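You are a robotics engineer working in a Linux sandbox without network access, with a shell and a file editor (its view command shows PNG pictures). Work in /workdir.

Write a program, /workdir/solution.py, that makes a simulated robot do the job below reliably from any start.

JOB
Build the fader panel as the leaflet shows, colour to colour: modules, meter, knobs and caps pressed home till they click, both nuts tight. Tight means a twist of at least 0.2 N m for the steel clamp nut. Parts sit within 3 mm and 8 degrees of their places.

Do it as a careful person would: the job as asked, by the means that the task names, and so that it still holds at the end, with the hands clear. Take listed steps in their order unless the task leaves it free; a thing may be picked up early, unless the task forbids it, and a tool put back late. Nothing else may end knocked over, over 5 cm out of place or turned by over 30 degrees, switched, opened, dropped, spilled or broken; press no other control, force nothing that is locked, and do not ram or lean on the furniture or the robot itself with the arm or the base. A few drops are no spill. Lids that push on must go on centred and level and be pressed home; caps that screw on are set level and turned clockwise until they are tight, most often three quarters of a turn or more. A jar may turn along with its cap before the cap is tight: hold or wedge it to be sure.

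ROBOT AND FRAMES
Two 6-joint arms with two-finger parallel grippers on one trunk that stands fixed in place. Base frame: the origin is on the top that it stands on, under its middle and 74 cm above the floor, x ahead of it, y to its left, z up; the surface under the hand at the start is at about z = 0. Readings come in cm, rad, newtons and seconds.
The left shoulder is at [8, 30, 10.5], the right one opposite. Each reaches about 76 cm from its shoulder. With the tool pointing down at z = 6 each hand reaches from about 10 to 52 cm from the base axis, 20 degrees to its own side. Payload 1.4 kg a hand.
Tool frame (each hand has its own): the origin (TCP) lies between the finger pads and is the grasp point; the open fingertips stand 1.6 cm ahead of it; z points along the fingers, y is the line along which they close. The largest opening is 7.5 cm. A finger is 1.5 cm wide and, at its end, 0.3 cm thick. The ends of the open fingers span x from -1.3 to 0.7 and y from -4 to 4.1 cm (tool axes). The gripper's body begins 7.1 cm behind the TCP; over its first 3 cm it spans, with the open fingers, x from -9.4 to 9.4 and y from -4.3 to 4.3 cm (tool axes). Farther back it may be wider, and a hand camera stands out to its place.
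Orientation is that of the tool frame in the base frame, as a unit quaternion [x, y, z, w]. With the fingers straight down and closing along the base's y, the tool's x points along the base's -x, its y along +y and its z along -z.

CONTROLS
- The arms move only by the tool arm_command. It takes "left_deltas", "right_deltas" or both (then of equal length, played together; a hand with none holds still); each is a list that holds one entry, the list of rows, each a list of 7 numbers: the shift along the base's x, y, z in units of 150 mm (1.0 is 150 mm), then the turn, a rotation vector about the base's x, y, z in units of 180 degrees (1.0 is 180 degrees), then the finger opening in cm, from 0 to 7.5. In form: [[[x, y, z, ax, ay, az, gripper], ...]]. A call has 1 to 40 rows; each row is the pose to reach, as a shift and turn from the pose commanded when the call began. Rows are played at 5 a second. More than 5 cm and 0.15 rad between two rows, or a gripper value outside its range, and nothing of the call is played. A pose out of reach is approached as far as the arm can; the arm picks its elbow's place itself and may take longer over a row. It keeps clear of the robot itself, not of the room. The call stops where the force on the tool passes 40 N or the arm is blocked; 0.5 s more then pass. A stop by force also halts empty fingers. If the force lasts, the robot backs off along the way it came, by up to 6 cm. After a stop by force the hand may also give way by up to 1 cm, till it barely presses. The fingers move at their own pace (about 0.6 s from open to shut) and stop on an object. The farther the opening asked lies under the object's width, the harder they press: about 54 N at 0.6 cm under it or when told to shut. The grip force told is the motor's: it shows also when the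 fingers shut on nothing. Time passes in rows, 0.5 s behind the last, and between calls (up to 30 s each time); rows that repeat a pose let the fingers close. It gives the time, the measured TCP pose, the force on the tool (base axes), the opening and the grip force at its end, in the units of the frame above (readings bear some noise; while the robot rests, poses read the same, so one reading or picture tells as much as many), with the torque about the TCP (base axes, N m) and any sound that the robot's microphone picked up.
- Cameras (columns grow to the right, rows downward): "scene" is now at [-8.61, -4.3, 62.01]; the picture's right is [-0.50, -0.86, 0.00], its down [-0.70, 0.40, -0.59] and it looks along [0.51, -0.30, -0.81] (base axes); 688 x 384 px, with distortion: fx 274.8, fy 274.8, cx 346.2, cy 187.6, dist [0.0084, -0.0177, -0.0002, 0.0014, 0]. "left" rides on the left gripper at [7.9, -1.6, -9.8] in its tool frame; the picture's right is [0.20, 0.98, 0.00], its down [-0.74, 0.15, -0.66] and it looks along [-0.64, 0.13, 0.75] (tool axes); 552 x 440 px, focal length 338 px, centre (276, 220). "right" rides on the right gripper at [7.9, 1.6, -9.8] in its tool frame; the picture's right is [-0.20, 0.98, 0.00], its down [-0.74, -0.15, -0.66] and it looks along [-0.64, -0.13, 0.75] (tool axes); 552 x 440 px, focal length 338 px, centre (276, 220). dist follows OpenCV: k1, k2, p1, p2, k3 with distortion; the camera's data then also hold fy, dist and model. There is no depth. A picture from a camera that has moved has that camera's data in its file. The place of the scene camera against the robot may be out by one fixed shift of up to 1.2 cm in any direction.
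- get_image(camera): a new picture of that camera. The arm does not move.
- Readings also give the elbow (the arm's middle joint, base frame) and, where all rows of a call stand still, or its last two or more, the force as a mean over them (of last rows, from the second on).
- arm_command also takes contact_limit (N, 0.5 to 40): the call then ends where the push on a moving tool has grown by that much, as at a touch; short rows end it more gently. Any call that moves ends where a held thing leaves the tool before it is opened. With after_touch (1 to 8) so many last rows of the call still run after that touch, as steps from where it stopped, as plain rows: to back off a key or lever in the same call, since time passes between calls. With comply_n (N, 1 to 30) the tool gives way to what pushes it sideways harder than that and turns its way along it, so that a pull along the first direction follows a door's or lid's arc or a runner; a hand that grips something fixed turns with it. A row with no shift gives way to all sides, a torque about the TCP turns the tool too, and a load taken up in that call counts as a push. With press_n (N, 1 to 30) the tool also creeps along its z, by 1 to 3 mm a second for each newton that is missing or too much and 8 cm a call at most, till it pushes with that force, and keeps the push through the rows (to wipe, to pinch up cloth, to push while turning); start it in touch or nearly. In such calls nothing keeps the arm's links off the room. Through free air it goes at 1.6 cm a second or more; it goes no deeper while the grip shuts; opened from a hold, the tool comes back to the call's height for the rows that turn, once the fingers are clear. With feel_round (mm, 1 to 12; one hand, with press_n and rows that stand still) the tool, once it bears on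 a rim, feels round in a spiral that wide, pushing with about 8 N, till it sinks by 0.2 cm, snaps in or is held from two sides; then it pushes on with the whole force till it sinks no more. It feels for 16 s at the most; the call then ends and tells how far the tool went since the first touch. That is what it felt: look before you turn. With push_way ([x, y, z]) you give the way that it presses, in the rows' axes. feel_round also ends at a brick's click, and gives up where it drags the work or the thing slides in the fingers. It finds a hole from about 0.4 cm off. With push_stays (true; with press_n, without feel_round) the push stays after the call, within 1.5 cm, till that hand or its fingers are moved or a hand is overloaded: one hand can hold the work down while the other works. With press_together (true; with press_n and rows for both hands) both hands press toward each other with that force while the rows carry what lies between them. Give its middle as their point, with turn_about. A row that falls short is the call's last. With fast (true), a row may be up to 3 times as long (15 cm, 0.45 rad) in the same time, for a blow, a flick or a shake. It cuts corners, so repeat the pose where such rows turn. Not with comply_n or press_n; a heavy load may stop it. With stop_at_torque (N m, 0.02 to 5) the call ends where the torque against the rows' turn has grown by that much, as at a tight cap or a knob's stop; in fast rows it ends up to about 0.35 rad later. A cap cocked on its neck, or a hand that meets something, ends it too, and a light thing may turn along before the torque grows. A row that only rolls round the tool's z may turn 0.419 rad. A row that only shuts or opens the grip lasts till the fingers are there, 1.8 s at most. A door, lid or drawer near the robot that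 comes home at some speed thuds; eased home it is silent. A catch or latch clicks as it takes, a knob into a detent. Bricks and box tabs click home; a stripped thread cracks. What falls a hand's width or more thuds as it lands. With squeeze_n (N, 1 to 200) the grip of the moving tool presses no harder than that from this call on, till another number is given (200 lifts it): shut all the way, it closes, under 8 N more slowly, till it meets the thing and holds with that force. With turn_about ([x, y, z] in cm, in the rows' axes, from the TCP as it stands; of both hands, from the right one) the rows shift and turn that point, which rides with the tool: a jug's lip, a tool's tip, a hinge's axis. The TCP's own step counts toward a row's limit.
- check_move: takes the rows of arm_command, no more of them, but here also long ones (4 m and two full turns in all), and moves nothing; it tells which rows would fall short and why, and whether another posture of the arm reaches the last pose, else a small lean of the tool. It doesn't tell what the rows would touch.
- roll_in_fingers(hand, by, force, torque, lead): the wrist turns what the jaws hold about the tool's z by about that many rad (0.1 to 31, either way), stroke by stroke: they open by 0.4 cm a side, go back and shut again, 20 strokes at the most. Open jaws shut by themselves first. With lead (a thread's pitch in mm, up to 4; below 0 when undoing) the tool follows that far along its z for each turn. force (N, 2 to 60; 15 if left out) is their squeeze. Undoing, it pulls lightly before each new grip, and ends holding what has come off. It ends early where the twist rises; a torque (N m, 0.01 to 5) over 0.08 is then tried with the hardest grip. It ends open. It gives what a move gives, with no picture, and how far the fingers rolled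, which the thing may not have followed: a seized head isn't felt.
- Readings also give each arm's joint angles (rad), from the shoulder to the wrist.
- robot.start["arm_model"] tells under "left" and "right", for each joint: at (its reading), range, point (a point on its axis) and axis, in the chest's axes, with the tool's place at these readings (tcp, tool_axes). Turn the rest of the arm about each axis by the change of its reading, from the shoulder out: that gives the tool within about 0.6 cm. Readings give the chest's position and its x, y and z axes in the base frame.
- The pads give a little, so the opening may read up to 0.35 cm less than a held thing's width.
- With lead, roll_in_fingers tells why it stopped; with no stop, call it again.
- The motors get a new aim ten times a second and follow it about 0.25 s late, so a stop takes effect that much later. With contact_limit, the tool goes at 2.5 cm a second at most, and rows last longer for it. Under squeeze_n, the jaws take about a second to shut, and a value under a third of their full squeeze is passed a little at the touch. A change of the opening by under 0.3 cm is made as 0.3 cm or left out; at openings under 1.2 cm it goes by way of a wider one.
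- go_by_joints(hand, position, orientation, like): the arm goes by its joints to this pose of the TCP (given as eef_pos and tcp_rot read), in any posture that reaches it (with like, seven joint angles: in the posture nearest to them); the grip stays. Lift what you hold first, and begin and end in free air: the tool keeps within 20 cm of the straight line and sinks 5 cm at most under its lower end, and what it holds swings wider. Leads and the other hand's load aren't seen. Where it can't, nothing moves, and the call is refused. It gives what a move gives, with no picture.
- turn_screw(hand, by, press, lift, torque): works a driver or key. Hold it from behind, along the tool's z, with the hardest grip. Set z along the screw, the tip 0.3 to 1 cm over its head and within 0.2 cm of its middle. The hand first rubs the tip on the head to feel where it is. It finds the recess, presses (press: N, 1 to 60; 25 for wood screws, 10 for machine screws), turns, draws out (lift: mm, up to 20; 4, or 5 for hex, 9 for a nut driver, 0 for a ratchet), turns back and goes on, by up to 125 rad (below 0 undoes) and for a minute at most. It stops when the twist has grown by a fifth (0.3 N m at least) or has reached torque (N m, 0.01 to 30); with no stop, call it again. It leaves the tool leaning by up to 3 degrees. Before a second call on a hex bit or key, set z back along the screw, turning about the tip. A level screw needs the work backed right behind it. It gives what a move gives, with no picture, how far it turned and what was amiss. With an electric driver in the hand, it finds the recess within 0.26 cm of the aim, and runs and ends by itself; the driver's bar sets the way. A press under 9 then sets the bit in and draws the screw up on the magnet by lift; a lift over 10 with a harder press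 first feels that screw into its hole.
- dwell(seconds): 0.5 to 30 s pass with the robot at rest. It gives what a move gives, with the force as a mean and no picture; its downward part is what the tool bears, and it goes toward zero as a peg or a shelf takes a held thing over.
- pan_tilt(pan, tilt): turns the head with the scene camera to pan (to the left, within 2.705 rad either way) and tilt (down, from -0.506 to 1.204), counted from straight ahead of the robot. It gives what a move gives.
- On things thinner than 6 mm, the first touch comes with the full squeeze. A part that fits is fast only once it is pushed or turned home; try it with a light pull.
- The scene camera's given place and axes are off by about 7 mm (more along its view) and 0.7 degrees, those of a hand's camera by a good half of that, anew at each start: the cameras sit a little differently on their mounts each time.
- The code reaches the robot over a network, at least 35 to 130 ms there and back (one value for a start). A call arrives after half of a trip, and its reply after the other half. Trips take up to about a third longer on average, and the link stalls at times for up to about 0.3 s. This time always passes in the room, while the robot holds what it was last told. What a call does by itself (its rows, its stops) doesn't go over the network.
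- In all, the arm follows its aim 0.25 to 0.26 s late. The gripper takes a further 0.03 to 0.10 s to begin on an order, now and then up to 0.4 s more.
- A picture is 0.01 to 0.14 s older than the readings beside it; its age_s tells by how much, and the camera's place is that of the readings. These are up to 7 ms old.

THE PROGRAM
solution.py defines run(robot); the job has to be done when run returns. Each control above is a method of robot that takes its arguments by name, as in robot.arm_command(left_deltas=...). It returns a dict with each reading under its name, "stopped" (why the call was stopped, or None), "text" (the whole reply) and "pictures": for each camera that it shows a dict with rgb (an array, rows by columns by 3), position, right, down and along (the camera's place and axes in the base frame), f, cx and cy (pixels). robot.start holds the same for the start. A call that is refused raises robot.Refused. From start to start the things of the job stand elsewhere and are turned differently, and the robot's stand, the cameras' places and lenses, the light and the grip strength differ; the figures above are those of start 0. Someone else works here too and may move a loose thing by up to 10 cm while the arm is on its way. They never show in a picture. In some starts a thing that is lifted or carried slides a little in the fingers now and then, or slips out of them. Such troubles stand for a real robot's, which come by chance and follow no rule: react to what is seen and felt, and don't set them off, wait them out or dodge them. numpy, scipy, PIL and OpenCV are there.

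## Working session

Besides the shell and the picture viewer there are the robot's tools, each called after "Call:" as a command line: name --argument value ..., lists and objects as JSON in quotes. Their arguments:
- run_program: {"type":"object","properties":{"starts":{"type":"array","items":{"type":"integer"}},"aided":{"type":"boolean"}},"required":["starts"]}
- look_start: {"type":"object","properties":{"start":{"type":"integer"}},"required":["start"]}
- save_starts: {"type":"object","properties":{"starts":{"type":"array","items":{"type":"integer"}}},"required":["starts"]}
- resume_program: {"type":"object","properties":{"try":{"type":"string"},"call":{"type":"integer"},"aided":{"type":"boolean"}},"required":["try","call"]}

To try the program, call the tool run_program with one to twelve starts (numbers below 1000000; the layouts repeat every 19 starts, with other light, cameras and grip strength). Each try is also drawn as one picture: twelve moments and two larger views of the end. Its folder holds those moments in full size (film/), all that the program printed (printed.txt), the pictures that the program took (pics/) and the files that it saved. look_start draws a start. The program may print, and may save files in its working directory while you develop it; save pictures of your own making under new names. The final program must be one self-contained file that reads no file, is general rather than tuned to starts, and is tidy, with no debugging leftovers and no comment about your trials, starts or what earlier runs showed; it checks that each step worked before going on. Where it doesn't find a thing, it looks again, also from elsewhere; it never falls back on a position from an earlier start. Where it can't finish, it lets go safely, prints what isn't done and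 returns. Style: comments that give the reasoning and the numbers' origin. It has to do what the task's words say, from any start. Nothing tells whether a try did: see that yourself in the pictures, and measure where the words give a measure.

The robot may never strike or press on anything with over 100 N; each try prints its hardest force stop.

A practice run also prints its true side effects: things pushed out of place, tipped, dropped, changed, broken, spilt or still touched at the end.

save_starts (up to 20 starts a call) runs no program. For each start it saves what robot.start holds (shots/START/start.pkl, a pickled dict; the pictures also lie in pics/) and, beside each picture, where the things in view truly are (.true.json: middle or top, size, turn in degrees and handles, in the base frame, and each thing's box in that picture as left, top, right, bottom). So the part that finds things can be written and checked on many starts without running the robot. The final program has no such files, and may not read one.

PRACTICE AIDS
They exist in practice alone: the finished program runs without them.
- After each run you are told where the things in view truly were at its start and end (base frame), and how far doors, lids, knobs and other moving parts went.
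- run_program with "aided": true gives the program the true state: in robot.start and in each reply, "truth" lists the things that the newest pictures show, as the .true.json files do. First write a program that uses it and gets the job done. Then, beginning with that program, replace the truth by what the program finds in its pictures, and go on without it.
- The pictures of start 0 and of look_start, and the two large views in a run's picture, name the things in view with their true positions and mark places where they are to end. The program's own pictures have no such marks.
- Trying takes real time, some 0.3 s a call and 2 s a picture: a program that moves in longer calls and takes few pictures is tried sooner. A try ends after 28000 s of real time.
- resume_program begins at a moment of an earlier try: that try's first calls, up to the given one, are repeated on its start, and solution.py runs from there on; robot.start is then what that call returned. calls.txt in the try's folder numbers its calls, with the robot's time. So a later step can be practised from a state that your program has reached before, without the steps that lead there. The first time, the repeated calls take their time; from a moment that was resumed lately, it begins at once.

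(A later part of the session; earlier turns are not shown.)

```bash
cd /workdir && cat src/a_geometry.py src/d_arm.py
```

```text
import functools
import itertools
import re
import time  # DEV

import cv2
import numpy as np
from scipy.spatial import ConvexHull
from scipy.spatial.transform import Rotation

# ---------------------------------------------------------------------------
# Poses are 4 x 4 matrices; lengths are in cm, angles in rad.
# ---------------------------------------------------------------------------

DEG = np.pi / 180
EX, EY, EZ = np.eye(3)


def unit(v):
    v = np.asarray(v, float)
    return v / np.maximum(np.linalg.norm(v, axis=-1, keepdims=True), 1e-12)


def rotation(vector):
    return cv2.Rodrigues(np.asarray(vector, float).reshape(3, 1))[0]


def rotation_vector(R):
    return Rotation.from_matrix(R).as_rotvec()


def pose(position=(0, 0, 0), R=np.eye(3)):
    """One pose, or an array of them."""
    T = np.zeros(np.broadcast_shapes(np.shape(position)[:-1], R.shape[:-2]) + (4, 4))
    T[..., :3, :3], T[..., :3, 3], T[..., 3, 3] = R, position, 1
    return T


def flat_pose(x, y, z, yaw=0.0):
    return pose((x, y, z), rotation(yaw * EZ))


def turn(vector):
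    return pose(R=rotation(vector))


def inverse(T):
    return pose(-T[:3, :3].T @ T[:3, 3], T[:3, :3].T)


def apply(T, points):
    return np.asarray(points, float) @ T[:3, :3].T + T[:3, 3]


def shifted(T, by):
    """T moved by a vector of the outer frame."""
    return pose(by) @ T


def small_pose(six):
    """The pose of a shift and a rotation vector."""
    return pose(six[:3], rotation(six[3:]))


def six_of(T):
    return np.r_[T[:3, 3], rotation_vector(T[:3, :3])]


def gap(A, B):
    """Shift and turn, in the outer frame's axes, that bring pose A to pose B."""
    return np.r_[B[:3, 3] - A[:3, 3], rotation_vector(B[:3, :3] @ A[:3, :3].T)]


def nudged(T, six):
    """The converse of gap()."""
    return pose(T[:3, 3] + six[:3], rotation(six[3:]) @ T[:3, :3])


def yaw_of(T):
    return np.arctan2(T[1, 0] - T[0, 1], T[0, 0] + T[1, 1])


def wrap(angle):
    return (angle + np.pi) % (2 * np.pi) - np.pi


def angle_between(a, b):
    return np.arccos(np.clip(unit(a) @ unit(b), -1, 1))


def adjoint(T):
    """Carries small motions (shift, turn) from the axes of T into the outer frame."""
    A = np.zeros((6, 6))
    A[:3, :3] = A[3:, 3:] = T[:3, :3]
    A[:3, 3:] = np.cross(T[:3, 3], T[:3, :3].T).T
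    return A


def spread(frame, shift, twist):
    """Covariance of a pose that is uncertain along and about the axes of frame."""
    S = adjoint(frame) * np.r_[np.broadcast_to(shift, 3), np.broadcast_to(twist, 3)]
    return S @ S.T


def carried(T, covariance):
    return adjoint(T) @ covariance @ adjoint(T).T
from c_models import *

# ---------------------------------------------------------------------------
# An arm: where it truly is, and how to get it to a pose in spite of friction.
# ---------------------------------------------------------------------------

OPEN = 7.5
TIP = 1.48  # the fingertips' place along the tool's z, from touching the console


class Chain:
    """The arm's joints, from robot.start["arm_model"]."""

    MOVING = [0, 1, 3, 4, 5, 6]  # the third of the seven readings is a dummy

    def __init__(self, start, hand):
        model = start["arm_model"][hand]
        chest = pose(start["chest position"], np.array(start["chest axes"]).T)
        self.at, self.range = (np.array(model[k])[self.MOVING] for k in ("at", "range"))
        self.points = apply(chest, np.array(model["point"])[self.MOVING])
        self.axes = unit(np.array(model["axis"])[self.MOVING] @ chest[:3, :3].T)
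        axes = Rotation.from_matrix(np.array(model["tool_axes"]).T).as_matrix()
        self.tool = chest @ pose(model["tcp"], axes)
        # With these readings the upper arm stands upright and the rest points along +x.
        self.square = np.array([0, 0, np.pi / 2, 0, np.pi / 2, 0])
        tool, axes, points = self.frames(self.square)
        self.sign = np.sign([axes[0, 2], axes[1, 1], axes[2, 1], axes[3, 1], axes[4, 2], axes[5, 0]])
        self.foot = points[0]
        wrist = np.array([points[4, 0], points[0, 1], points[5, 2]])
        self.wrist_in_tool = apply(inverse(tool), wrist)
        self.tool_axes = tool[:3, :3]
        # The arm's plane as complex numbers: outward + 1j * upward.
        plane = [complex(p[0] - self.foot[0], p[2]) for p in (*points[1:4], wrist)]
        self.shoulder, self.links = plane[0], np.diff(plane)

    def frames(self, q):
        """The tool's pose, and each joint's axis and a point on it."""
        R, t = np.eye(3), np.zeros(3)
        axes, points = np.empty((6, 3)), np.empty((6, 3))
        for j, angle in enumerate(np.asarray(q) - self.at):
            axes[j], points[j] = R @ self.axes[j], R @ self.points[j] + t
            R = R @ rotation(self.axes[j] * angle)
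            t = points[j] - R @ self.points[j]
        return pose(t, R) @ self.tool, axes, points

    def forward(self, q):
        return self.frames(q)[0]

    def jacobian(self, q, point=None):
        """Shift of a point (the TCP if none is given) and turn, per rad of each joint."""
        T, axes, points = self.frames(q)
        return np.r_[np.cross(axes, (T[:3, 3] if point is None else point) - points).T, axes.T]

    def solve(self, T):
        """Joint angles (elbow up) for a tool pose or an array of them; NaN where the arm is too short."""
        x, y, z = np.moveaxis(T[..., :3, :3] @ self.wrist_in_tool + T[..., :3, 3] - self.foot * (1, 1, 0), -1, 0)
        heading = np.arctan2(y, x)
        R = np.moveaxis(T[..., :3, :3] @ self.tool_axes.T, (-2, -1), (0, 1))
        out = np.cos(heading) * R[0] + np.sin(heading) * R[1]
        across = np.cos(heading) * R[1] - np.sin(heading) * R[0]
        pitch = np.arctan2(-R[2, 0], out[0])
        swing = np.arcsin(np.clip(across[0], -1, 1))
        roll = np.arctan2(-across[2], across[1])
        upper, fore, hand = self.links
        span = np.hypot(x, y) + 1j * z - self.shoulder - hand * np.exp(-1j * pitch)
        bend = (abs(span) ** 2 - abs(upper) ** 2 - abs(fore) ** 2) / (2 * abs(upper) * abs(fore))
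        elbow = np.arccos(np.clip(bend, -1, 1)) + np.angle(fore / upper)
        lift = np.angle((upper + fore * np.exp(-1j * elbow)) / span)
        angles = np.stack([heading, lift, elbow, wrap(pitch - lift - elbow), swing, roll], axis=-1)
        return np.where(np.abs(bend)[..., None] < 1, self.square + self.sign * angles, np.nan)

    def leeway(self, q):
        """How near (rad) the joints come to their ends; below 0 where they can't get there."""
        return np.nan_to_num(np.minimum(q - self.range[:, 0], self.range[:, 1] - q).min(axis=-1), nan=-1)

    def within(self, q, margin):
        return np.clip(q, self.range[:, 0] + margin, self.range[:, 1] - margin)

    def weight_torque(self, q):
        """Rough torque (N m) of the arm's own weight on each joint; it only scales the sag."""
        T, axes, p = self.frames(q)
        centres = np.array([(p[1] + p[2]) / 2, (p[2] + p[3]) / 2, p[3], p[4], apply(T, -11 * EZ)])
        weights = np.triu(np.tile([13.7, 9.8, 4.4, 3.9, 8.8], (6, 1)), -1)
        levers = weights @ centres - weights.sum(1)[:, None] * p
        return (axes[:, 1] * levers[:, 0] - axes[:, 0] * levers[:, 1]) / 100


class Calibration:
    """What lies between the joint readings and the true poses of tool and camera.

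    A state is (readings, the side of its backlash that each joint is on).
    """

    ZERO, FOOT, SAG, LASH, MOUNT = (slice(k, k + 6) for k in range(0, 30, 6))
    # Usual values and their spread. The task gives 2 to 6 degrees for the tool and about
    # 4 mm for the camera; sag (rad per N m) and backlash are from pictures of the console.
    USUAL = np.r_[np.zeros(12), np.array([0, 0, 0, 0.4, 0.7, 0]) * DEG,
                  np.array([0.15, 0.04, 0.02, 0.05, 0.08, 0.09]) * DEG, np.zeros(6)]
    SPREAD = np.r_[np.array([1.5, 1.5, 1.5, 2.5, 2.5, 2.5]) * DEG, 1.3, 1.3, 0.6, np.array([0.25, 0.25, 0.8]) * DEG,
                   np.array([0.001, 0.05, 0.08, 0.3, 0.3, 0.1]) * DEG, np.full(6, 0.05 * DEG),
                   np.full(3, 0.3), np.full(3, 0.3 * DEG)]
    # The right camera in its tool frame; the left one is its mirror image.
    RIGHT_MOUNT = small_pose(np.array([7.87, 1.623, -9.853, -0.5154, -0.6319, 1.6895]))

    def __init__(self, chain, hand):
        self.chain = chain
        self.design = self.RIGHT_MOUNT
        if hand == "left":
            self.design = np.diag([1, -1, 1, 1]) @ self.design @ np.diag([-1, 1, 1, 1])
        self.value, self.covariance = self.USUAL.copy(), np.diag(self.SPREAD ** 2)
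        self.sightings = []
        self.drift = np.eye(4)  # what the last picture showed beyond the model; it holds only near there

    @property
    def mount(self):
        return self.design @ small_pose(self.value[self.MOUNT])

    def slack(self, q, side):
        """True joint angles less their readings."""
        v = self.value
        return v[self.ZERO] + v[self.SAG] * self.chain.weight_torque(q) - v[self.LASH] * side

    @property
    def base(self):
        return self.drift @ small_pose(self.value[self.FOOT])

    def tool(self, q, side=0.0):
        return self.base @ self.chain.forward(q + self.slack(q, side))

    def rough_readings(self, poses):
        """The joint readings for many poses at once, the sag left out."""
        return self.chain.solve(inverse(self.base) @ poses) - self.value[self.ZERO]

    def readings(self, T):
        """The joint readings with which the tool truly is at T, or None."""
        q = self.rough_readings(T)
        return None if np.isnan(q[0]) else q - self.value[self.SAG] * self.chain.weight_torque(q)

    def expect(self, state, place):
        """A thing's pose in the camera, its change with each parameter, and its scatter.

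        A state of None stands for a thing that is at that place in the tool's frame.
        """
        if state is None:
            J = np.c_[np.zeros((6, 24)), -np.eye(6)]
            return inverse(self.mount) @ place, J, spread(inverse(self.mount), 0.06, 0.25 * DEG)
        q, side = state
        back = inverse(self.tool(q, side) @ self.mount)
        joints = -adjoint(back @ self.base) @ self.chain.jacobian(q + self.slack(q, side), np.zeros(3))
        J = np.c_[joints, -adjoint(back), joints * self.chain.weight_torque(q), -joints * side, -np.eye(6)]
        # The readings come in steps of 0.1 degrees.
        scatter = joints @ joints.T * (0.06 * DEG) ** 2 + spread(np.eye(4), 0.02, 0.03 * DEG)
        return back @ place, J, scatter

    def prior(self, state, place):
        T, J, scatter = self.expect(state, place)
        return T, J @ self.covariance @ J.T + scatter

    def learn(self, state, place, fit):
        """Adds a sighting of a thing whose place is known, and solves for all of them anew."""
        self.sightings.append((state, place, fit.T, np.linalg.inv(fit.information + 1e-3 * np.eye(6))))
        del self.sightings[12:-40]
        for _ in range(3 if len(self.sightings) < 8 else 1):
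            H, g = np.diag(self.SPREAD ** -2), (self.USUAL - self.value) / self.SPREAD ** 2
            for state, place, seen, blur in self.sightings:
                T, J, scatter = self.expect(state, place)
                miss, W = six_of(seen @ inverse(T)), np.linalg.inv(scatter + blur)
                if seen is not fit.T:
                    W = W / max(1.0, miss @ W @ miss / 20)
                H, g = H + J.T @ W @ J, g + J.T @ W @ miss
            self.covariance = np.linalg.inv(H)
            self.value = self.value + self.covariance @ g


class Arm:
    """Drives one arm by its joints.

    A joint follows its command (aim) only when that leads it by more than its friction
    allows, so every move is commanded that much farther. The lead that each joint needs,
    backwards and forwards, is learnt from where the moves end.
    """

    DRAG = np.array([0.007, 0.016, 0.012, 0.009, 0.012, 0.009])  # rad, from step responses
    STIFFNESS = np.array([80, 85, 75, 7, 7, 7.0])  # N m per rad, from pressing on the console
    SLIP = 0.0025  # rad: scatter of the place where a joint sticks again
    STEP = np.array([4.6, 0.14])  # a row may go 5 cm and 0.15 rad
    SUBSETS = np.array(list(itertools.product((0, 1), repeat=6)), bool)[1:]

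    def __init__(self, robot, hand):
        self.robot, self.hand = robot, hand
        self.chain = Chain(robot.start, hand)
        self.model = Calibration(self.chain, hand)
        self.q, self.side = self.joints_in(robot.start), np.zeros(6)
        self.aim, self.aim_known = self.q.copy(), False
        self.leads = np.array([-self.DRAG, self.DRAG])
        self.grip, self.parked, self.load = OPEN, False, None
        self.clicks = 0
        self.read(robot.start)

    def joints_in(self, reply):
        return np.array(reply[self.hand + "_joint angles"])[Chain.MOVING]

    @property
    def lash(self):
        return np.maximum(self.model.value[Calibration.LASH], 2e-4)

    @property
    def state(self):
        return self.q.copy(), self.side.copy()

    @property
    def here(self):
        """The joint readings that stand for the present pose, backlash taken out."""
        return self.q - self.lash * self.side

    @property
    def tool(self):
        return self.model.tool(self.q, self.side)

    def moved_to(self, q):
        self.side = np.clip(self.side + (q - self.q) / self.lash, -1, 1)
        self.q = q

    def read(self, reply):
        self.reply = reply
        self.moved_to(self.joints_in(reply))
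        self.opening = reply[self.hand + "_opening"]
        self.force = np.array(reply.get(self.hand + "_mean force", reply[self.hand + "_wrist_force"]))  # DEV
        self.clicks += any(word in str(reply.get("heard")) for word in ("snap", "click"))
        return reply

    def relax(self):
        """Takes all push off the joints. It commands them outright, while rows only tell changes."""
        aim = self.chain.within(self.q + self.leads.mean(axis=0), 0.01)
        T = self.chain.forward(aim)
        try:
            self.read(self.robot.go_by_joints(hand=self.hand, position=T[:3, 3].tolist(),
                                              orientation=Rotation.from_matrix(T[:3, :3]).as_quat().tolist(),
                                              like=np.insert(aim, 2, 0.0).tolist()))
            self.aim, self.aim_known = aim, not self.reply["stopped"]
        except self.robot.Refused:
            # So near its own body, the arm has to leave by rows from the command that it has.
            pass

    def rows(self, aims):
        origin = self.chain.forward(self.aim)
        return {self.hand + "_deltas": [[np.r_[gap(origin, self.chain.forward(aim)) / np.repeat([15, np.pi], 3),
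                                               self.grip].tolist() for aim in aims]]}

    def may_go(self, path, opening):
        """Whether the robot's guard against meeting itself lets the arm go along these readings."""
        grip, self.grip = self.grip, opening
        rows = self.rows(list(np.linspace(self.aim, path[0], 7)[1:-1]) + list(path))
        self.grip = grip
        try:
            answer = self.robot.check_move(**rows)["text"]
        except self.robot.Refused:
            return True
        # The rows before the path are no planned way, so it doesn't matter if they fall short.
        short = re.search(r"fall short: row ([\d, ]+)", answer)
        return not short or "another posture" in answer and int(re.findall(r"\d+", short[1])[0]) < 6 or int(
            re.findall(r"\d+", short[1])[-1]) < 6

    def command(self, aims, free=True, **options):
        """Plays joint commands as rows. free tells that the tool touches nothing at the end."""
        steps, last, most = [], self.aim, self.STEP * (3 if options.get("fast") else 1)
        for aim in aims:
            n, size = 0, 1.0
            while size >= 1:
                n = max(n + 1, int(n * size))
                between = [last + (aim - last) * k / n for k in range(n + 1)]
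                poses = [self.chain.forward(q) for q in between]
                size = max((np.linalg.norm(gap(A, B).reshape(2, 3), axis=1) / most).max()
                           for A, B in zip(poses, poses[1:]))
            steps, last = steps + between[1:], aim
        before = self.q
        for first in range(0, len(steps), 40):
            part = steps[first:first + 40]
            reply = self.robot.arm_command(**self.rows(part), **options)
            if not reply["stopped"]:
                for aim in part[:-1]:
                    self.moved_to(np.clip(self.q, aim - self.leads[1], aim - self.leads[0]))
            self.aim = part[-1].copy()
            self.read(reply)
            # A stop or a row that falls short sets the command back to where the arm is.
            if reply["stopped"] or "out of reach" in reply["text"] or free and np.abs(self.aim - self.q).max() > 0.09:
                self.aim, self.aim_known = self.q.copy(), False
                return reply
        if free and self.aim_known:
            lead = self.aim - self.q
            for way, sign in enumerate((-1, 1)):
                # A joint that slid shows its lead; one that should have shows that it needs more.
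                shown = ((np.abs(self.q - before) > 0.003) & (sign * self.side > 0.5) & (sign * lead > 0)
                         | (sign * (lead - self.leads[way]) > 0))
                change = np.clip(lead - self.leads[way], -0.008, 0.008)
                self.leads[way] = np.clip(self.leads[way] + 0.5 * shown * change, -3 * self.DRAG, 3 * self.DRAG)
        return reply

    def leading(self, path):
        """The commands with which the joints pass along a path of readings."""
        aims, last, aim = [], self.here, self.q + self.leads.mean(axis=0)
        for q in path:
            moves = np.abs(q - last) > 0.001
            aim = np.where(moves, q + np.where(q > last, self.leads[1] + self.lash, self.leads[0] - self.lash), aim)
            last = np.where(moves, q, last)
            aims.append(aim)
        return aims

    def follow(self, path, **options):
        if not self.aim_known:
            self.relax()
        return self.command(self.leading(path), **options)

    def reaches(self, T, margin=0.05):
        """The readings for a pose, if no joint comes nearer than margin to its end."""
        q = self.model.readings(T)
        return None if q is None or self.chain.leeway(q) < margin else q

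    def line(self, goal, step=1.5, origin=None):
        """The readings along the straight line to a pose; None if it leaves the arm's reach."""
        origin = self.tool if origin is None else origin
        way = gap(origin, goal)
        n = int(max(np.linalg.norm(way[:3]) / step, np.linalg.norm(way[3:]) / 0.1)) + 1
        path = [self.reaches(nudged(origin, way * k / n), 0.015) for k in range(1, n + 1)]
        return None if any(q is None for q in path) else path

    def settle(self, goal, shift=0.1, twist=1.0 * DEG, point=np.zeros(3), tries=6):
        """Small corrections until a point of the tool is near its goal; both bounds may be per axis."""
        q = self.model.readings(goal)
        bounds = np.r_[np.broadcast_to(shift, 3), np.broadcast_to(twist, 3)]
        J = self.chain.jacobian(q, apply(self.chain.forward(q), point)) / bounds[:, None]
        for attempt in range(tries + 1):
            miss = J @ (q - self.here)
            if miss @ miss < 1 or attempt == tries:
                return bool(miss @ miss < 1)
            # Each joint that is moved adds its scatter, so only those move that are worth it.
            best = np.inf
            for joints in self.SUBSETS:
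                A = J[:, joints]
                change = np.linalg.solve(A.T @ A + np.eye(joints.sum()) / 0.05 ** 2, A.T @ miss)
                cost = ((miss - A @ change) ** 2).sum() + (A ** 2).sum() * self.SLIP ** 2
                if cost < best and np.abs(change).min() > 0.0011:
                    best, step = cost, np.eye(6)[:, joints] @ change
            if best == np.inf:
                return True
            self.follow([self.here + step])

    def lowered(self, q, point, depth):
        """Readings with a point of the tool that much lower, by the shoulder alone.

        That joint is level with the work, and while the others stick they add no scatter.
        """
        return q + np.eye(6)[1] * depth / -self.chain.jacobian(q, apply(self.chain.forward(q), point))[2, 1]

    def pushing(self, q, point, force, twist=0.0):
        """The command with which a point of the tool, which is at the readings q, pushes down (N)
        and twists clockwise (N m)."""
        J = self.chain.jacobian(q, apply(self.chain.forward(q), point))
        torque = -force * J[2] / 100 - twist * J[5]
        drag = np.clip(torque / self.STIFFNESS, -self.DRAG, self.DRAG)
        return self.chain.within(q + self.leads.mean(axis=0) + drag + torque / self.STIFFNESS, 0.01)

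    def set_grip(self, opening, **options):
        self.grip = float(np.clip(opening, 0, OPEN))
        return self.command([self.aim], free=False, **options)

    def picture(self):
        picture = Picture(self.robot.get_image(camera=self.hand)["pictures"][self.hand], self.hand)
        picture.state = self.state
        picture.camera = self.tool @ self.model.mount
        back = inverse(self.model.mount)
        picture.blockers = [solid.moved(back) for solid in gripper_solids(self.opening)]
        return picture
```

```bash
cd /workdir && cat src/h_look.py src/e_space.py
```

```text
from g_grasp import *
from base import say  # DEV

# ---------------------------------------------------------------------------
# Getting about and looking round.
# ---------------------------------------------------------------------------


class Trouble(Exception):
    """A step went wrong in a way that a new try may mend."""


class Load:
    """A thing in the fingers. hold is its pose in the tool's frame, and origin the move that took it.

    One camera tells its distance only by its size, to a millimetre or two; farther is the
    correction along the line of sight that contacts at known heights have shown.
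    """

    def __init__(self, thing, hold, origin, farther):
        self.thing, self.origin, self.width, self.farther = thing, origin, origin.width, farther
        # The pads centre it and turn its nearest axis along the way they close.
        across = hold[1, :3]
        k = np.argmax(np.abs(across))
        R = hold[:3, :3] if thing.kind.turns == 24 and k < 2 else (
            rotation(np.cross(hold[:3, k] * np.sign(across[k]), EY)) @ hold[:3, :3])
        self.point = min((grip[0] for grip in thing.kind.grips), key=lambda p: np.linalg.norm(apply(hold, p)))
        self.hold = pose(apply(hold, self.point) * (1, 0, 1) - R @ self.point, R)
        self.expect(self.hold, (0.25, 0.04, 0.15), (0.7, 2.5, 0.7))

    def expect(self, hold, shift, degrees):
        self.usual, self.scatter = hold, spread(pose(apply(hold, self.point)), shift, np.array(degrees) * DEG)

    @property
    def points(self):
        return apply(self.hold, self.thing.kind.points)

    def see(self, picture, mount):
        """Measures the hold. False if the thing isn't seen in the fingers."""
        back = inverse(mount)
        fit = best_fit(picture, self.thing.shape, back @ self.usual, carried(back, self.scatter), tries=2)
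        if fit.support < 0.6 or fit.strain > 3.5:
            # It may have slid or swung between the pads.
            wide = spread(back @ pose(apply(self.hold, self.point)), (0.5, 0.06, 0.4), np.array([2, 12, 2]) * DEG)
            other = best_fit(picture, self.thing.shape, back @ self.hold, wide)
            if other.support > fit.support + 0.08:
                fit = other
                self.expect(mount @ fit.T, (0.3, 0.05, 0.3), (1, 4, 1))
        self.support = fit.support
        if fit.support > 0.4:
            self.hold = mount @ shifted(fit.T, self.farther * unit(apply(fit.T, self.point)))
        return fit.support > 0.4

    def touches(self, picture, T, height):
        """Learns from a picture that showed it at T while it bore on something of known height."""
        sight = unit(apply(T, self.point) - picture.camera[:3, 3])
        self.farther = float(np.clip(self.farther + 0.8 * (height - T[2, 3]) / sight[2], -0.3, 0.3))


class Scout:
    """Both arms, the bench, and all that it takes to know where things are."""

    # Half a module's length round each thing may be in the way after someone has moved it,
    # so long ways keep above the tallest of them.
    CLUTTER = box_solid((-100, -150, 0), (150, 150, MAT + 4.2))

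    def __init__(self, robot):
        self.robot = robot
        self.arms = [Arm(robot, hand) for hand in ("left", "right")]
        self.random = np.random.default_rng(0)
        self.bench, self.planner, self.views = None, None, {}

    # -- Moving ---------------------------------------------------------------

    def obstacles(self, arm):
        other = next(a for a in self.arms if a is not arm)
        studs = box_solid((-10.2, -17.2, 0), (10.2, 11.2, STUD_TOP)).moved(self.bench.console)
        return Obstacles(self.bench.room + self.bench.solids() + arm_solids(other) + [self.CLUTTER, studs])

    def verify(self, arm):
        """Raises Trouble if the last move was stopped or the load has gone."""
        if arm.load and arm.opening < arm.load.width - 0.6:
            self.lose(arm)
        if arm.reply["stopped"]:
            raise Trouble(f"the {arm.hand} arm was stopped: {arm.reply['stopped']}")

    def lose(self, arm):
        thing, arm.load = arm.load.thing, None
        self.bench.leads.append((arm.tool[:3, 3] * (1, 1, 0) + MAT * EZ, thing.colour or thing.kind))
        raise Trouble(f"the {thing} has left the fingers")

    def travel(self, arm, q):
        """Takes an arm to joint readings by a free way, after the other one has made room."""
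        for other in self.arms:
            if other is not arm and not other.parked:
                self.park(other)
        self.drive(arm, q)

    def drive(self, arm, q):
        load = arm.load.points if arm.load else np.zeros((0, 3))
        for _ in range(3):
            path = plan_way(arm, q, self.obstacles(arm), load)
            if path is None:
                raise Trouble(f"no free way for the {arm.hand} arm")
            arm.parked = False
            arm.follow(path)
            self.verify(arm)
            if np.abs(arm.q - q).max() < 0.07:
                return
            say('  fell short', arm.q - q)  # DEV
        raise Trouble(f"the {arm.hand} arm doesn't get there")

    def glide(self, arm, *goals, free=True):
        """Moves the tool along straight lines."""
        path, origin = [], arm.tool
        for goal in goals:
            part, origin = arm.line(goal, origin=origin), goal
            if part is None:
                raise Trouble(f"beyond the {arm.hand} arm's reach")
            path += part
        arm.follow(path, free=free)
        self.verify(arm)

    def rise(self, arm, height):
        arm.follow([raised(arm, arm.here, h) for h in np.linspace(0, height, int(height) + 2)[1:]])
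        self.verify(arm)

    def park(self, arm):
        """Folds an arm high on its own side, as far out as the wall allows."""
        outward, obstacles = np.sign(arm.chain.foot[1]) * arm.chain.sign[0], self.obstacles(arm)
        for heading in (50, 35, 20, 5):
            q = np.array([outward * heading * DEG, -0.11, 1.87, 1.38, np.pi / 2, 0])
            if obstacles.room(arm, q, OPEN) >= 3:
                break
        self.drive(arm, q)
        arm.parked = True

    # -- Taking pictures ------------------------------------------------------

    def look(self, arm, pressing=False):
        """A picture of the hand's camera, placed by the console where that is in view."""
        model, bench = arm.model, self.bench
        model.drift = np.eye(4)
        picture = arm.picture()
        if arm.load:
            picture.shows_load = arm.load.see(picture, model.mount)
            picture.blockers += [s.moved(inverse(model.mount) @ arm.load.hold) for s in arm.load.thing.shape.solids]
        T, covariance = model.prior(picture.state, bench.console)
        if pressing:
            # The joints give behind their encoders.
            covariance = covariance + spread(inverse(model.mount), 0.35, 1.0 * DEG)
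        screens = [solid.moved(inverse(picture.camera)) for thing in bench.loose() for solid in thing.solids]
        fit = best_fit(picture, bench.built, T, covariance, screens, tries=6 if len(model.sightings) < 8 else 2)
        picture.anchored = fit.support > (0.6 if len(model.sightings) < 8 else 0.5) and fit.count > 60
        if picture.anchored:
            miss = gap(picture.camera @ inverse(model.mount), bench.console @ inverse(model.mount @ fit.T))  # DEV
            say('   look', arm.hand, round(fit.support, 2), fit.count, round(fit.strain, 1), miss[:3], miss[3:] / DEG, *(('load', round(arm.load.support, 2), apply(arm.load.hold, arm.load.point), gap(arm.load.usual, arm.load.hold)[3:] / DEG) if arm.load else ()))  # DEV
            if not pressing and fit.support > 0.6:
                model.learn(picture.state, bench.console, fit)
            picture.camera = bench.console @ inverse(fit.T)
            model.drift = picture.camera @ inverse(arm.tool @ model.mount)
        else:  # DEV
            say('   look', arm.hand, 'free', round(fit.support, 2), fit.count, *(('load', round(arm.load.support, 2), apply(arm.load.hold, arm.load.point), gap(arm.load.usual, arm.load.hold)[3:] / DEG) if arm.load else ()))  # DEV
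        return picture

    def study(self, arm):
        picture = self.look(arm)
        self.bench.notice(picture)
        return picture

    def locate_console(self):
        """Finds the console with the scene camera, turning the head if it has to."""
        data, (pan, tilt) = self.robot.start["pictures"]["scene"], self.robot.start["head pan, tilt"]
        for turn_by in (0, 0, 0.4, -0.4, 0.8):
            console = find_console(Picture(data))
            if console is not None:
                self.bench = Bench(console)
                self.planner = Planner(self.bench, self.arms)
                return
            self.robot.pan_tilt(pan=pan + turn_by, tilt=tilt)
            data = self.robot.get_image(camera="scene")["pictures"]["scene"]
        raise Trouble("the console isn't in sight")

    def aimed_at(self, arm, point, distances, count):
        """Random readings with which the camera looks at a point from such a distance; the sight lines."""
        yaw, tilt, distance = self.random.uniform((-np.pi, -0.25, distances[0]), (np.pi, 0.5, distances[1]), (count, 3)).T
        R = Rotation.from_euler("ZY", np.c_[yaw, -tilt]).as_matrix() @ DOWN
        sight = R @ arm.model.mount[:3, 2] * distance[:, None]
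        q = arm.model.rough_readings(pose(point - sight - R @ arm.model.mount[:3, 3], R))
        good = arm.chain.leeway(q) > 0.07
        return q[good], sight[good]

    def see_fingers(self, arm):
        """The fingers show how the camera sits on the hand."""
        picture = arm.picture()
        picture.blockers = []
        fit = best_fit(picture, finger_shape(arm.hand, arm.opening), *arm.model.prior(None, np.eye(4)))
        say('   fingers', arm.opening, round(fit.support, 2))  # DEV
        if fit.support > 0.5:
            arm.model.learn(None, np.eye(4), fit)

    def calibrate(self, arm):
        """Looks at the console from the postures that tell most about the arm's errors."""
        console, model, obstacles = self.bench.console, arm.model, self.obstacles(arm)
        self.see_fingers(arm)
        views = []
        for distances in ((19, 30), (25, 45)):
            if len(views) < 30:
                readings, sights = self.aimed_at(arm, apply(console, (0, -2, DECK)), distances, 300)
                views += [(q, np.linalg.norm(sight)) for q, sight in zip(readings[:70], sights)
                          if obstacles.room(arm, q, OPEN) > 1.5]

        def gain(view):
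            q, distance = view
            _, J, scatter = model.expect((q, np.sign(q - arm.q)), console)
            learnt = np.linalg.slogdet(np.eye(6) + np.linalg.solve(scatter * (distance / 20) ** 2, J @ model.covariance @ J.T))[1]
            # The first view is a plain one that shows the whole console.
            return learnt - (3 * abs(q[5]) + abs(distance - 27) if not done else 0)

        done = 0
        for _ in range(min(12, len(views))):
            q, _ = views.pop(int(np.argmax([gain(view) for view in views])))
            arm.grip = (OPEN, 5, 3, 1.8, OPEN)[done]
            try:
                self.travel(arm, q)
            except Trouble:
                continue
            if self.look(arm).anchored:
                model.drift, done = np.eye(4), done + 1
                if done == 5:
                    say('calibrated', arm.hand, gap(model.design, model.mount)[:3], model.value[:6] / DEG, model.value[6:9])  # DEV
                    return
                if done > 1:
                    self.see_fingers(arm)
        raise Trouble(f"the {arm.hand} camera doesn't find the console")

    def overviews(self, arm):
        """Postures high over the table, each with the cells of the bench's grid that it shows well."""
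        if arm not in self.views:
            cells, obstacles, lens = self.bench.cells, self.obstacles(arm), arm.picture()
            screens, views = self.bench.room[2:] + self.bench.frame.solids, []
            # The hand points down, more or less, at any heading and roll.
            for q in self.random.uniform([-1.8, -0.4, 0.8, 0.9, 1.0, -1.95], [1.8, 0.7, 2.1, 1.48, 2.15, 1.95], (1200, 6)):
                T = arm.model.tool(q)
                if len(views) < 350 and 9 < T[2, 3] < 30 and T[2, 2] < -0.6 and obstacles.room(arm, q, OPEN) > 2:
                    lens.camera = T @ arm.model.mount
                    sight = cells - lens.camera[:3, 3]
                    distance = np.linalg.norm(sight, axis=1)
                    shown = (distance < 43) & (-sight[:, 2] > 0.6 * distance) & lens.inside(lens.pixel(cells), 18)
                    shown[shown] = lens.shows(cells[shown], screens, 0.5)
                    views.append((q, shown))
            self.views[arm] = views
        return self.views[arm]

    def sweep(self, arm, interest, least, until=lambda: False):
        """Takes the overviews that show most of the interesting cells, whose interest then fades."""
        views = self.overviews(arm)
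        for _ in range(10):
            worth = [interest @ shown - 2 * np.abs(q - arm.q).max() for q, shown in views]
            q, shown = views[int(np.argmax(worth))]
            if until() or (interest * (interest > 0.2)) @ shown < least:
                return
            del views[int(np.argmax(worth))]
            arm.grip = OPEN
            try:
                self.travel(arm, q)
            except Trouble:
                continue
            self.study(arm)
            interest[shown] *= 0.1

    def survey(self):
        self.locate_console()
        bench = self.bench
        for arm in self.arms:
            self.park(arm)
        interest = np.ones(len(bench.cells))
        for arm in self.arms:
            self.calibrate(arm)
            # Each arm's errors tell a little about where the robot truly stands against the console.
            base = sum(a.model.value[Calibration.FOOT][:2] for a in self.arms) * 0.4
            bench.room = room_solids(bench.console, flat_pose(*base, 0))
            share = np.where(bench.cells[:, 1] * arm.chain.foot[1] > 0, 1, 0.15 if arm is self.arms[0] else 1)
            mine = interest * share
            self.sweep(arm, mine, 5)
            interest = mine / share
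        for thing in bench.all_of(BAR):
            bench.blocks = [box_solid((-1.3, -11, -BLOCKS), (1.3, 11, -0.1)).moved(thing.rested())]
        say('survey', [(str(t), t.middle.round(1).tolist(), round(t.doubt, 2)) for t in bench.things])  # DEV

    def inspect(self, point, earlier=()):
        return self.study(self.view(point, earlier))

    def view(self, point, earlier=()):
        """Brings a camera near a point, on another side than the earlier pictures were. Returns its arm."""
        options = []
        for arm in self.arms:
            readings, sights = self.aimed_at(arm, point, (16, 34), 600)
            costs = 0.25 * np.linalg.norm(sights, axis=1) + 0.3 * np.abs(readings - arm.q).max(axis=1) + arm.parked
            for picture in earlier:
                costs += 6 * np.maximum(unit(sights) @ unit(point - picture.camera[:3, 3]) - 0.6, 0)
            options += [(cost, arm, q, sight) for cost, q, sight in zip(costs, readings, sights)]
        screens = Obstacles(self.bench.room[1:] + [s for s in self.bench.solids() if s.clearance(point) > 0.7])
        obstacles = {arm: self.obstacles(arm) for arm in self.arms}
        for _, arm, q, sight in sorted(options, key=lambda option: option[0])[:200]:
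            line = point + 0.5 * EZ - np.linspace(0.05, 0.8, 25)[:, None] * sight
            if screens.clearance(line) > 0.3 and obstacles[arm].room(arm, q, OPEN) > 0.5:
                arm.grip = OPEN
                self.travel(arm, q)
                return arm
        raise Trouble("no view of that place")

    def find(self, kind, colour):
        """A loose part of this kind: known already, or looked for where there are signs of it, then everywhere."""
        bench, tried = self.bench, []

        def known():
            return [thing for thing in bench.all_of(kind, colour) if not thing.seated]

        for search in range(3):
            for _ in range(8):
                if known():
                    return known()[0]
                # A cap of that colour may have been taken for another kind.
                signs = [(t.middle, t.views) for t in bench.loose() if t.kind in CAPS and t.colour == colour
                         and kind in CAPS and (not t.sure or t.doubt > 0.3 or len(bench.all_of(t.kind, colour)) > 1)]
                signs = [(point, []) for point, what in bench.leads[::-1] if what in (kind, colour or kind)
                         and all(np.linalg.norm((point - t.middle)[:2]) > 2.5 for t in bench.things)] + signs
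                signs = [s for s in signs if sum(np.linalg.norm(s[0] - point) < 3 for point in tried) < 2]
                if not signs:
                    break
                point, views = signs[0]
                tried.append(point)
                say(' inspect', point)  # DEV
                try:
                    self.inspect(point, views)
                except Trouble:
                    tried.append(point)
            # Who moves a thing leaves it within 10 cm.
            last = bench.last_seen.get((kind, colour))
            near = np.ones(len(bench.cells)) if last is None or search else (
                np.linalg.norm((bench.cells - last)[:, :2], axis=1) < 14) * 3.0
            say(' sweep', search, last)  # DEV
            for arm in sorted(self.arms, key=lambda a: np.linalg.norm(near @ bench.cells / near.sum() - a.chain.foot)):
                self.sweep(arm, near, 4, known)
        if known():
            return known()[0]
        raise Trouble(f"the {colour + ' ' if colour else ''}{kind.name} is nowhere to be seen")
from d_arm import *

# ---------------------------------------------------------------------------
# What is in the hand's way, and ways round it.
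# ---------------------------------------------------------------------------

BOARD = (-11.6, 20.4, -43.2, 37.2)  # the parts board: x and y bounds in the console's frame


def post_solid(x, y, radius, z0, z1):
    angle = np.arange(8) * np.pi / 4
    return Solid([(x + 1.04 * radius * np.cos(a), y + 1.04 * radius * np.sin(a), z) for a in angle for z in (z0, z1)])


def room_solids(console, base=np.eye(4)):
    """Table, board, leaflet, walls and cloth as the scene camera shows them round the console,
    the last three with a centimetre to spare; then the robot's own mast and feet."""
    lean = 28 * np.tan(20 * DEG)
    room = [box_solid((BOARD[0], BOARD[2], -5), (BOARD[1], BOARD[3], MAT)),
            Solid([(x, y, z) for y in (-26, 20) for x, z in ((22.0, 0), (40, 0), (22.0 + lean, 28), (40, 28))]),
            box_solid((42, -100, 0), (60, 100, 90)), box_solid((-60, 65, 0), (60, 90, 90)),
            box_solid((-12, -80, 0), (14, -49, 7))]
    robot = [post_solid(0, 0, radius, 0, top) for radius, top in ((5.5, 6), (3.8, 11), (2.8, 70))]
    for y in (30, -30):
        robot += [box_solid((2.5, y - 10.2, 0), (9.8, y + 10.2, 0.5)), post_solid(6.2, y, 3.8, 0, 13)]
    table = box_solid((-100, -150, -9), (150, 150, 0))
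    return [table] + [s.moved(console) for s in room] + [s.moved(base) for s in robot]


@functools.lru_cache(maxsize=32)
def hand_points(opening):
    """Points on the hand (tool frame), and how much room to leave round each."""
    fingers = []
    for z in (TIP, 1.0, 0.5, 0.0, -0.7, -1.4, -2.5, -3.7, -5.0, -6.5):
        far = max(-7.0, -0.54 - 0.86 * (TIP - z))
        thick = np.interp(z, (-5.1, -1.4, TIP), (2.4, 0.74, 0.28))
        for share in np.linspace(0, 1, min(6, int((0.73 - far) / 0.7) + 2)):
            x, out = 0.73 + share * (far - 0.73), thick + share * (0.28 - thick)
            fingers += [(x, side * (opening / 2 + y), z) for side in (1, -1) for y in (0, out)]
    # The body's size is given for its first 3 cm; the wrist behind it is off the tool's axis.
    body = [(x, y, -7.1) for x in np.linspace(-9.4, 9.4, 9) for y in np.linspace(-4.3, 4.3, 5)]
    body += [(x, y, -11.5) for x in np.linspace(-9.4, 9.4, 5) for y in (-4.3, 0, 4.3)]
    body += [(x, y, z) for x in (-8.4, -4.4, -0.4) for y in (-4, 0, 4) for z in (-16, -21)]
    return np.array(fingers + body), np.r_[np.zeros(len(fingers)), np.full(len(body), 0.3)]


# The robot keeps its hands off its own body, going by its readings. These capsules (ends, radius)
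# and spheres on the hand agree with check_move's answers to about 1 cm.
BODY = [((0, 0, 0), (0, 0, 8.6), 4.6), ((0, 0, 0), (0, 0, 70), 2.0)] + [
    capsule for y in (30, -30) for capsule in (((6, y, 0), (6, y, 9.2), 6.9), ((6, y - 7, 3.4), (6, y + 7, 3.4), 4.5))]
BODY_FROM, BODY_TO, BODY_RADIUS = (np.array(column, float) for column in zip(*BODY))


def guard_room(T, opening):
    """How far a hand whose pose reads T (or each of many) is from where the robot's guard stops it."""
    half = opening / 2
    spheres = np.array([(9, 0, -9.7, 0), (-4.4, 0, -17.9, 2.7)] + [(x, side * y, z, radius) for side in (1, -1)
                       for x, y, z, radius in ((1.1, half - 0.5, -0.2, 0.9), (-2.7, half - 1.8, -5.8, 4.4), (-8.4, 4.8, -7.7, 0.5))])
    offset = (spheres[:, :3] @ np.swapaxes(T[..., :3, :3], -1, -2) + T[..., None, :3, 3])[..., None, :] - BODY_FROM
    along = BODY_TO - BODY_FROM
    share = np.clip((offset * along).sum(-1) / (along * along).sum(-1), 0, 1)
    return (np.linalg.norm(offset - share[..., None] * along, axis=-1) - BODY_RADIUS - spheres[:, 3:]).min(axis=(-1, -2))


class Obstacles:
    """Solids gathered for quick tests of many points."""

    def __init__(self, solids):
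        self.solids = list(solids)
        self.low = np.array([s.corners.min(axis=0) for s in self.solids])
        self.high = np.array([s.corners.max(axis=0) for s in self.solids])

    def clearance(self, points, pad=0.0, most=3.0):
        """The least distance of the points from the solids, or most if it is more than that."""
        near = ((self.low < points.max(axis=0) + most) & (self.high > points.min(axis=0) - most)).all(axis=1)
        solids = [s for s, is_near in zip(self.solids, near) if is_near]
        if not solids:
            return most
        planes = np.concatenate([s.planes for s in solids])
        first = np.cumsum([0] + [len(s.planes) for s in solids[:-1]])
        distance = np.maximum.reduceat(planes[:, :3] @ points.T + planes[:, 3:], first)
        return min(most, float((distance - pad).min()))

    def room(self, arm, q, opening, load=np.zeros((0, 3))):
        """The clearance of hand, load (points in the tool's frame), elbow and forearm at these readings."""
        points, pad = hand_points(round(opening, 1))
        read, _, joints = arm.chain.frames(q)
        joints = apply(arm.model.base, joints[2:4])
        forearm = joints[0] + np.linspace(0, 1, 4)[:, None] * (joints[1] - joints[0])
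        return min(self.clearance(apply(arm.model.tool(q), np.r_[points, load]), np.r_[pad, np.zeros(len(load))]),
                   self.clearance(forearm, 4.5, 8.0), guard_room(read, opening) + 0.6)

    def admit(self, T, opening, margin):
        """Whether the hand fits in at T, also if it is off sideways by margin."""
        points, pad = hand_points(round(opening, 1))
        points = apply(T, points) + margin * np.array([EX, EY, -EX, -EY])[:, None]
        return self.clearance(points.reshape(-1, 3), np.tile(pad, 4), 0.5) > 0.1


def arm_solids(arm):
    """An arm as boxes, for the other one to keep away from and to know what it hides."""
    joints = arm.chain.frames(arm.q)[2]
    cube = np.array(list(itertools.product((-4, 4), repeat=3)))
    ends = [joints[1], joints[2], joints[3], apply(arm.tool, (-4.4, 0, -14))]
    links = [Solid(np.r_[a + cube, b + cube]) for a, b in zip(ends, ends[1:])]
    return links + [Solid(apply(arm.tool, hand_points(round(arm.opening, 1))[0])[::3])]


def raised(arm, q, height):
    """Readings for the same pose that much higher; where the wrist or the reach ends, as near as may be."""
    T = shifted(arm.model.tool(q), height * EZ)
    inward = unit((arm.chain.foot - T[:3, 3]) * (1, 1, 0))
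    for back in range(12):
        lifted = arm.model.readings(shifted(T, back * inward))
        if lifted is not None:
            return arm.chain.within(lifted, 0.05)
    return q


def plan_way(arm, goal, obstacles, load=np.zeros((0, 3))):
    """A path of readings to the goal (readings): up, across by the joints, and down.

    load holds points of a held thing in the tool's frame. None if no free way is found.
    """

    def room(q):
        return obstacles.room(arm, q, max(arm.opening, arm.grip), load)

    def free(a, b, margin):
        n = int(np.abs(b - a) @ (45, 35, 30, 22, 22, 14) / 2.5) + 1
        order = np.argsort(np.abs(np.arange(n + 1) - n / 2))
        return all(room(a + (b - a) * k / n) >= margin for k in order)

    def steps(q, height):
        return [raised(arm, q, h) for h in np.arange(1.5, height + 0.1, 1.5)]

    start, random = arm.here, np.random.default_rng(0)
    heights = sorted(itertools.product((0, 3, 6, 9, 12), repeat=2), key=sum)
    for margin in (2.0, 1.0, 0.3):
        for up, down in heights:
            rise, fall = [start] + steps(start, up), ([goal] + steps(goal, down))[::-1]
            if min(room(rise[-1]), room(fall[0])) < margin:
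                continue
            # A corner is given twice, so that the lagging arm doesn't cut it.
            ends = rise[2::2] + rise[-1:] * bool(up), fall[:1] * bool(down) + fall
            if free(rise[-1], fall[0], margin):
                return ends[0] + ends[1]
            for _ in range(30 if up == down >= 6 else 0):
                via = (rise[-1] + fall[0]) / 2 + random.normal(size=6) * (0.3, 0.3, 0.3, 0.2, 0.2, 0.6)
                via = arm.chain.within(via, 0.05)
                if free(rise[-1], via, margin) and free(via, fall[0], margin):
                    return ends[0] + [via] + ends[1]
    return None


DOWN = np.diag([-1.0, 1.0, -1.0])  # the tool's axes with the fingers down and the camera looking along +x


def tool_pose(position, yaw=0.0, tilt=0.0):
    """Fingers down, the camera looking towards yaw; a tilt swings the fingertips that way."""
    return pose(position, rotation(yaw * EZ) @ rotation(-tilt * EY) @ DOWN)


def turned(R, count):
    """A rotation, turned about the vertical in count equal steps."""
    return Rotation.from_rotvec(np.outer(np.arange(count) * 2 * np.pi / count, EZ)).as_matrix() @ R
```

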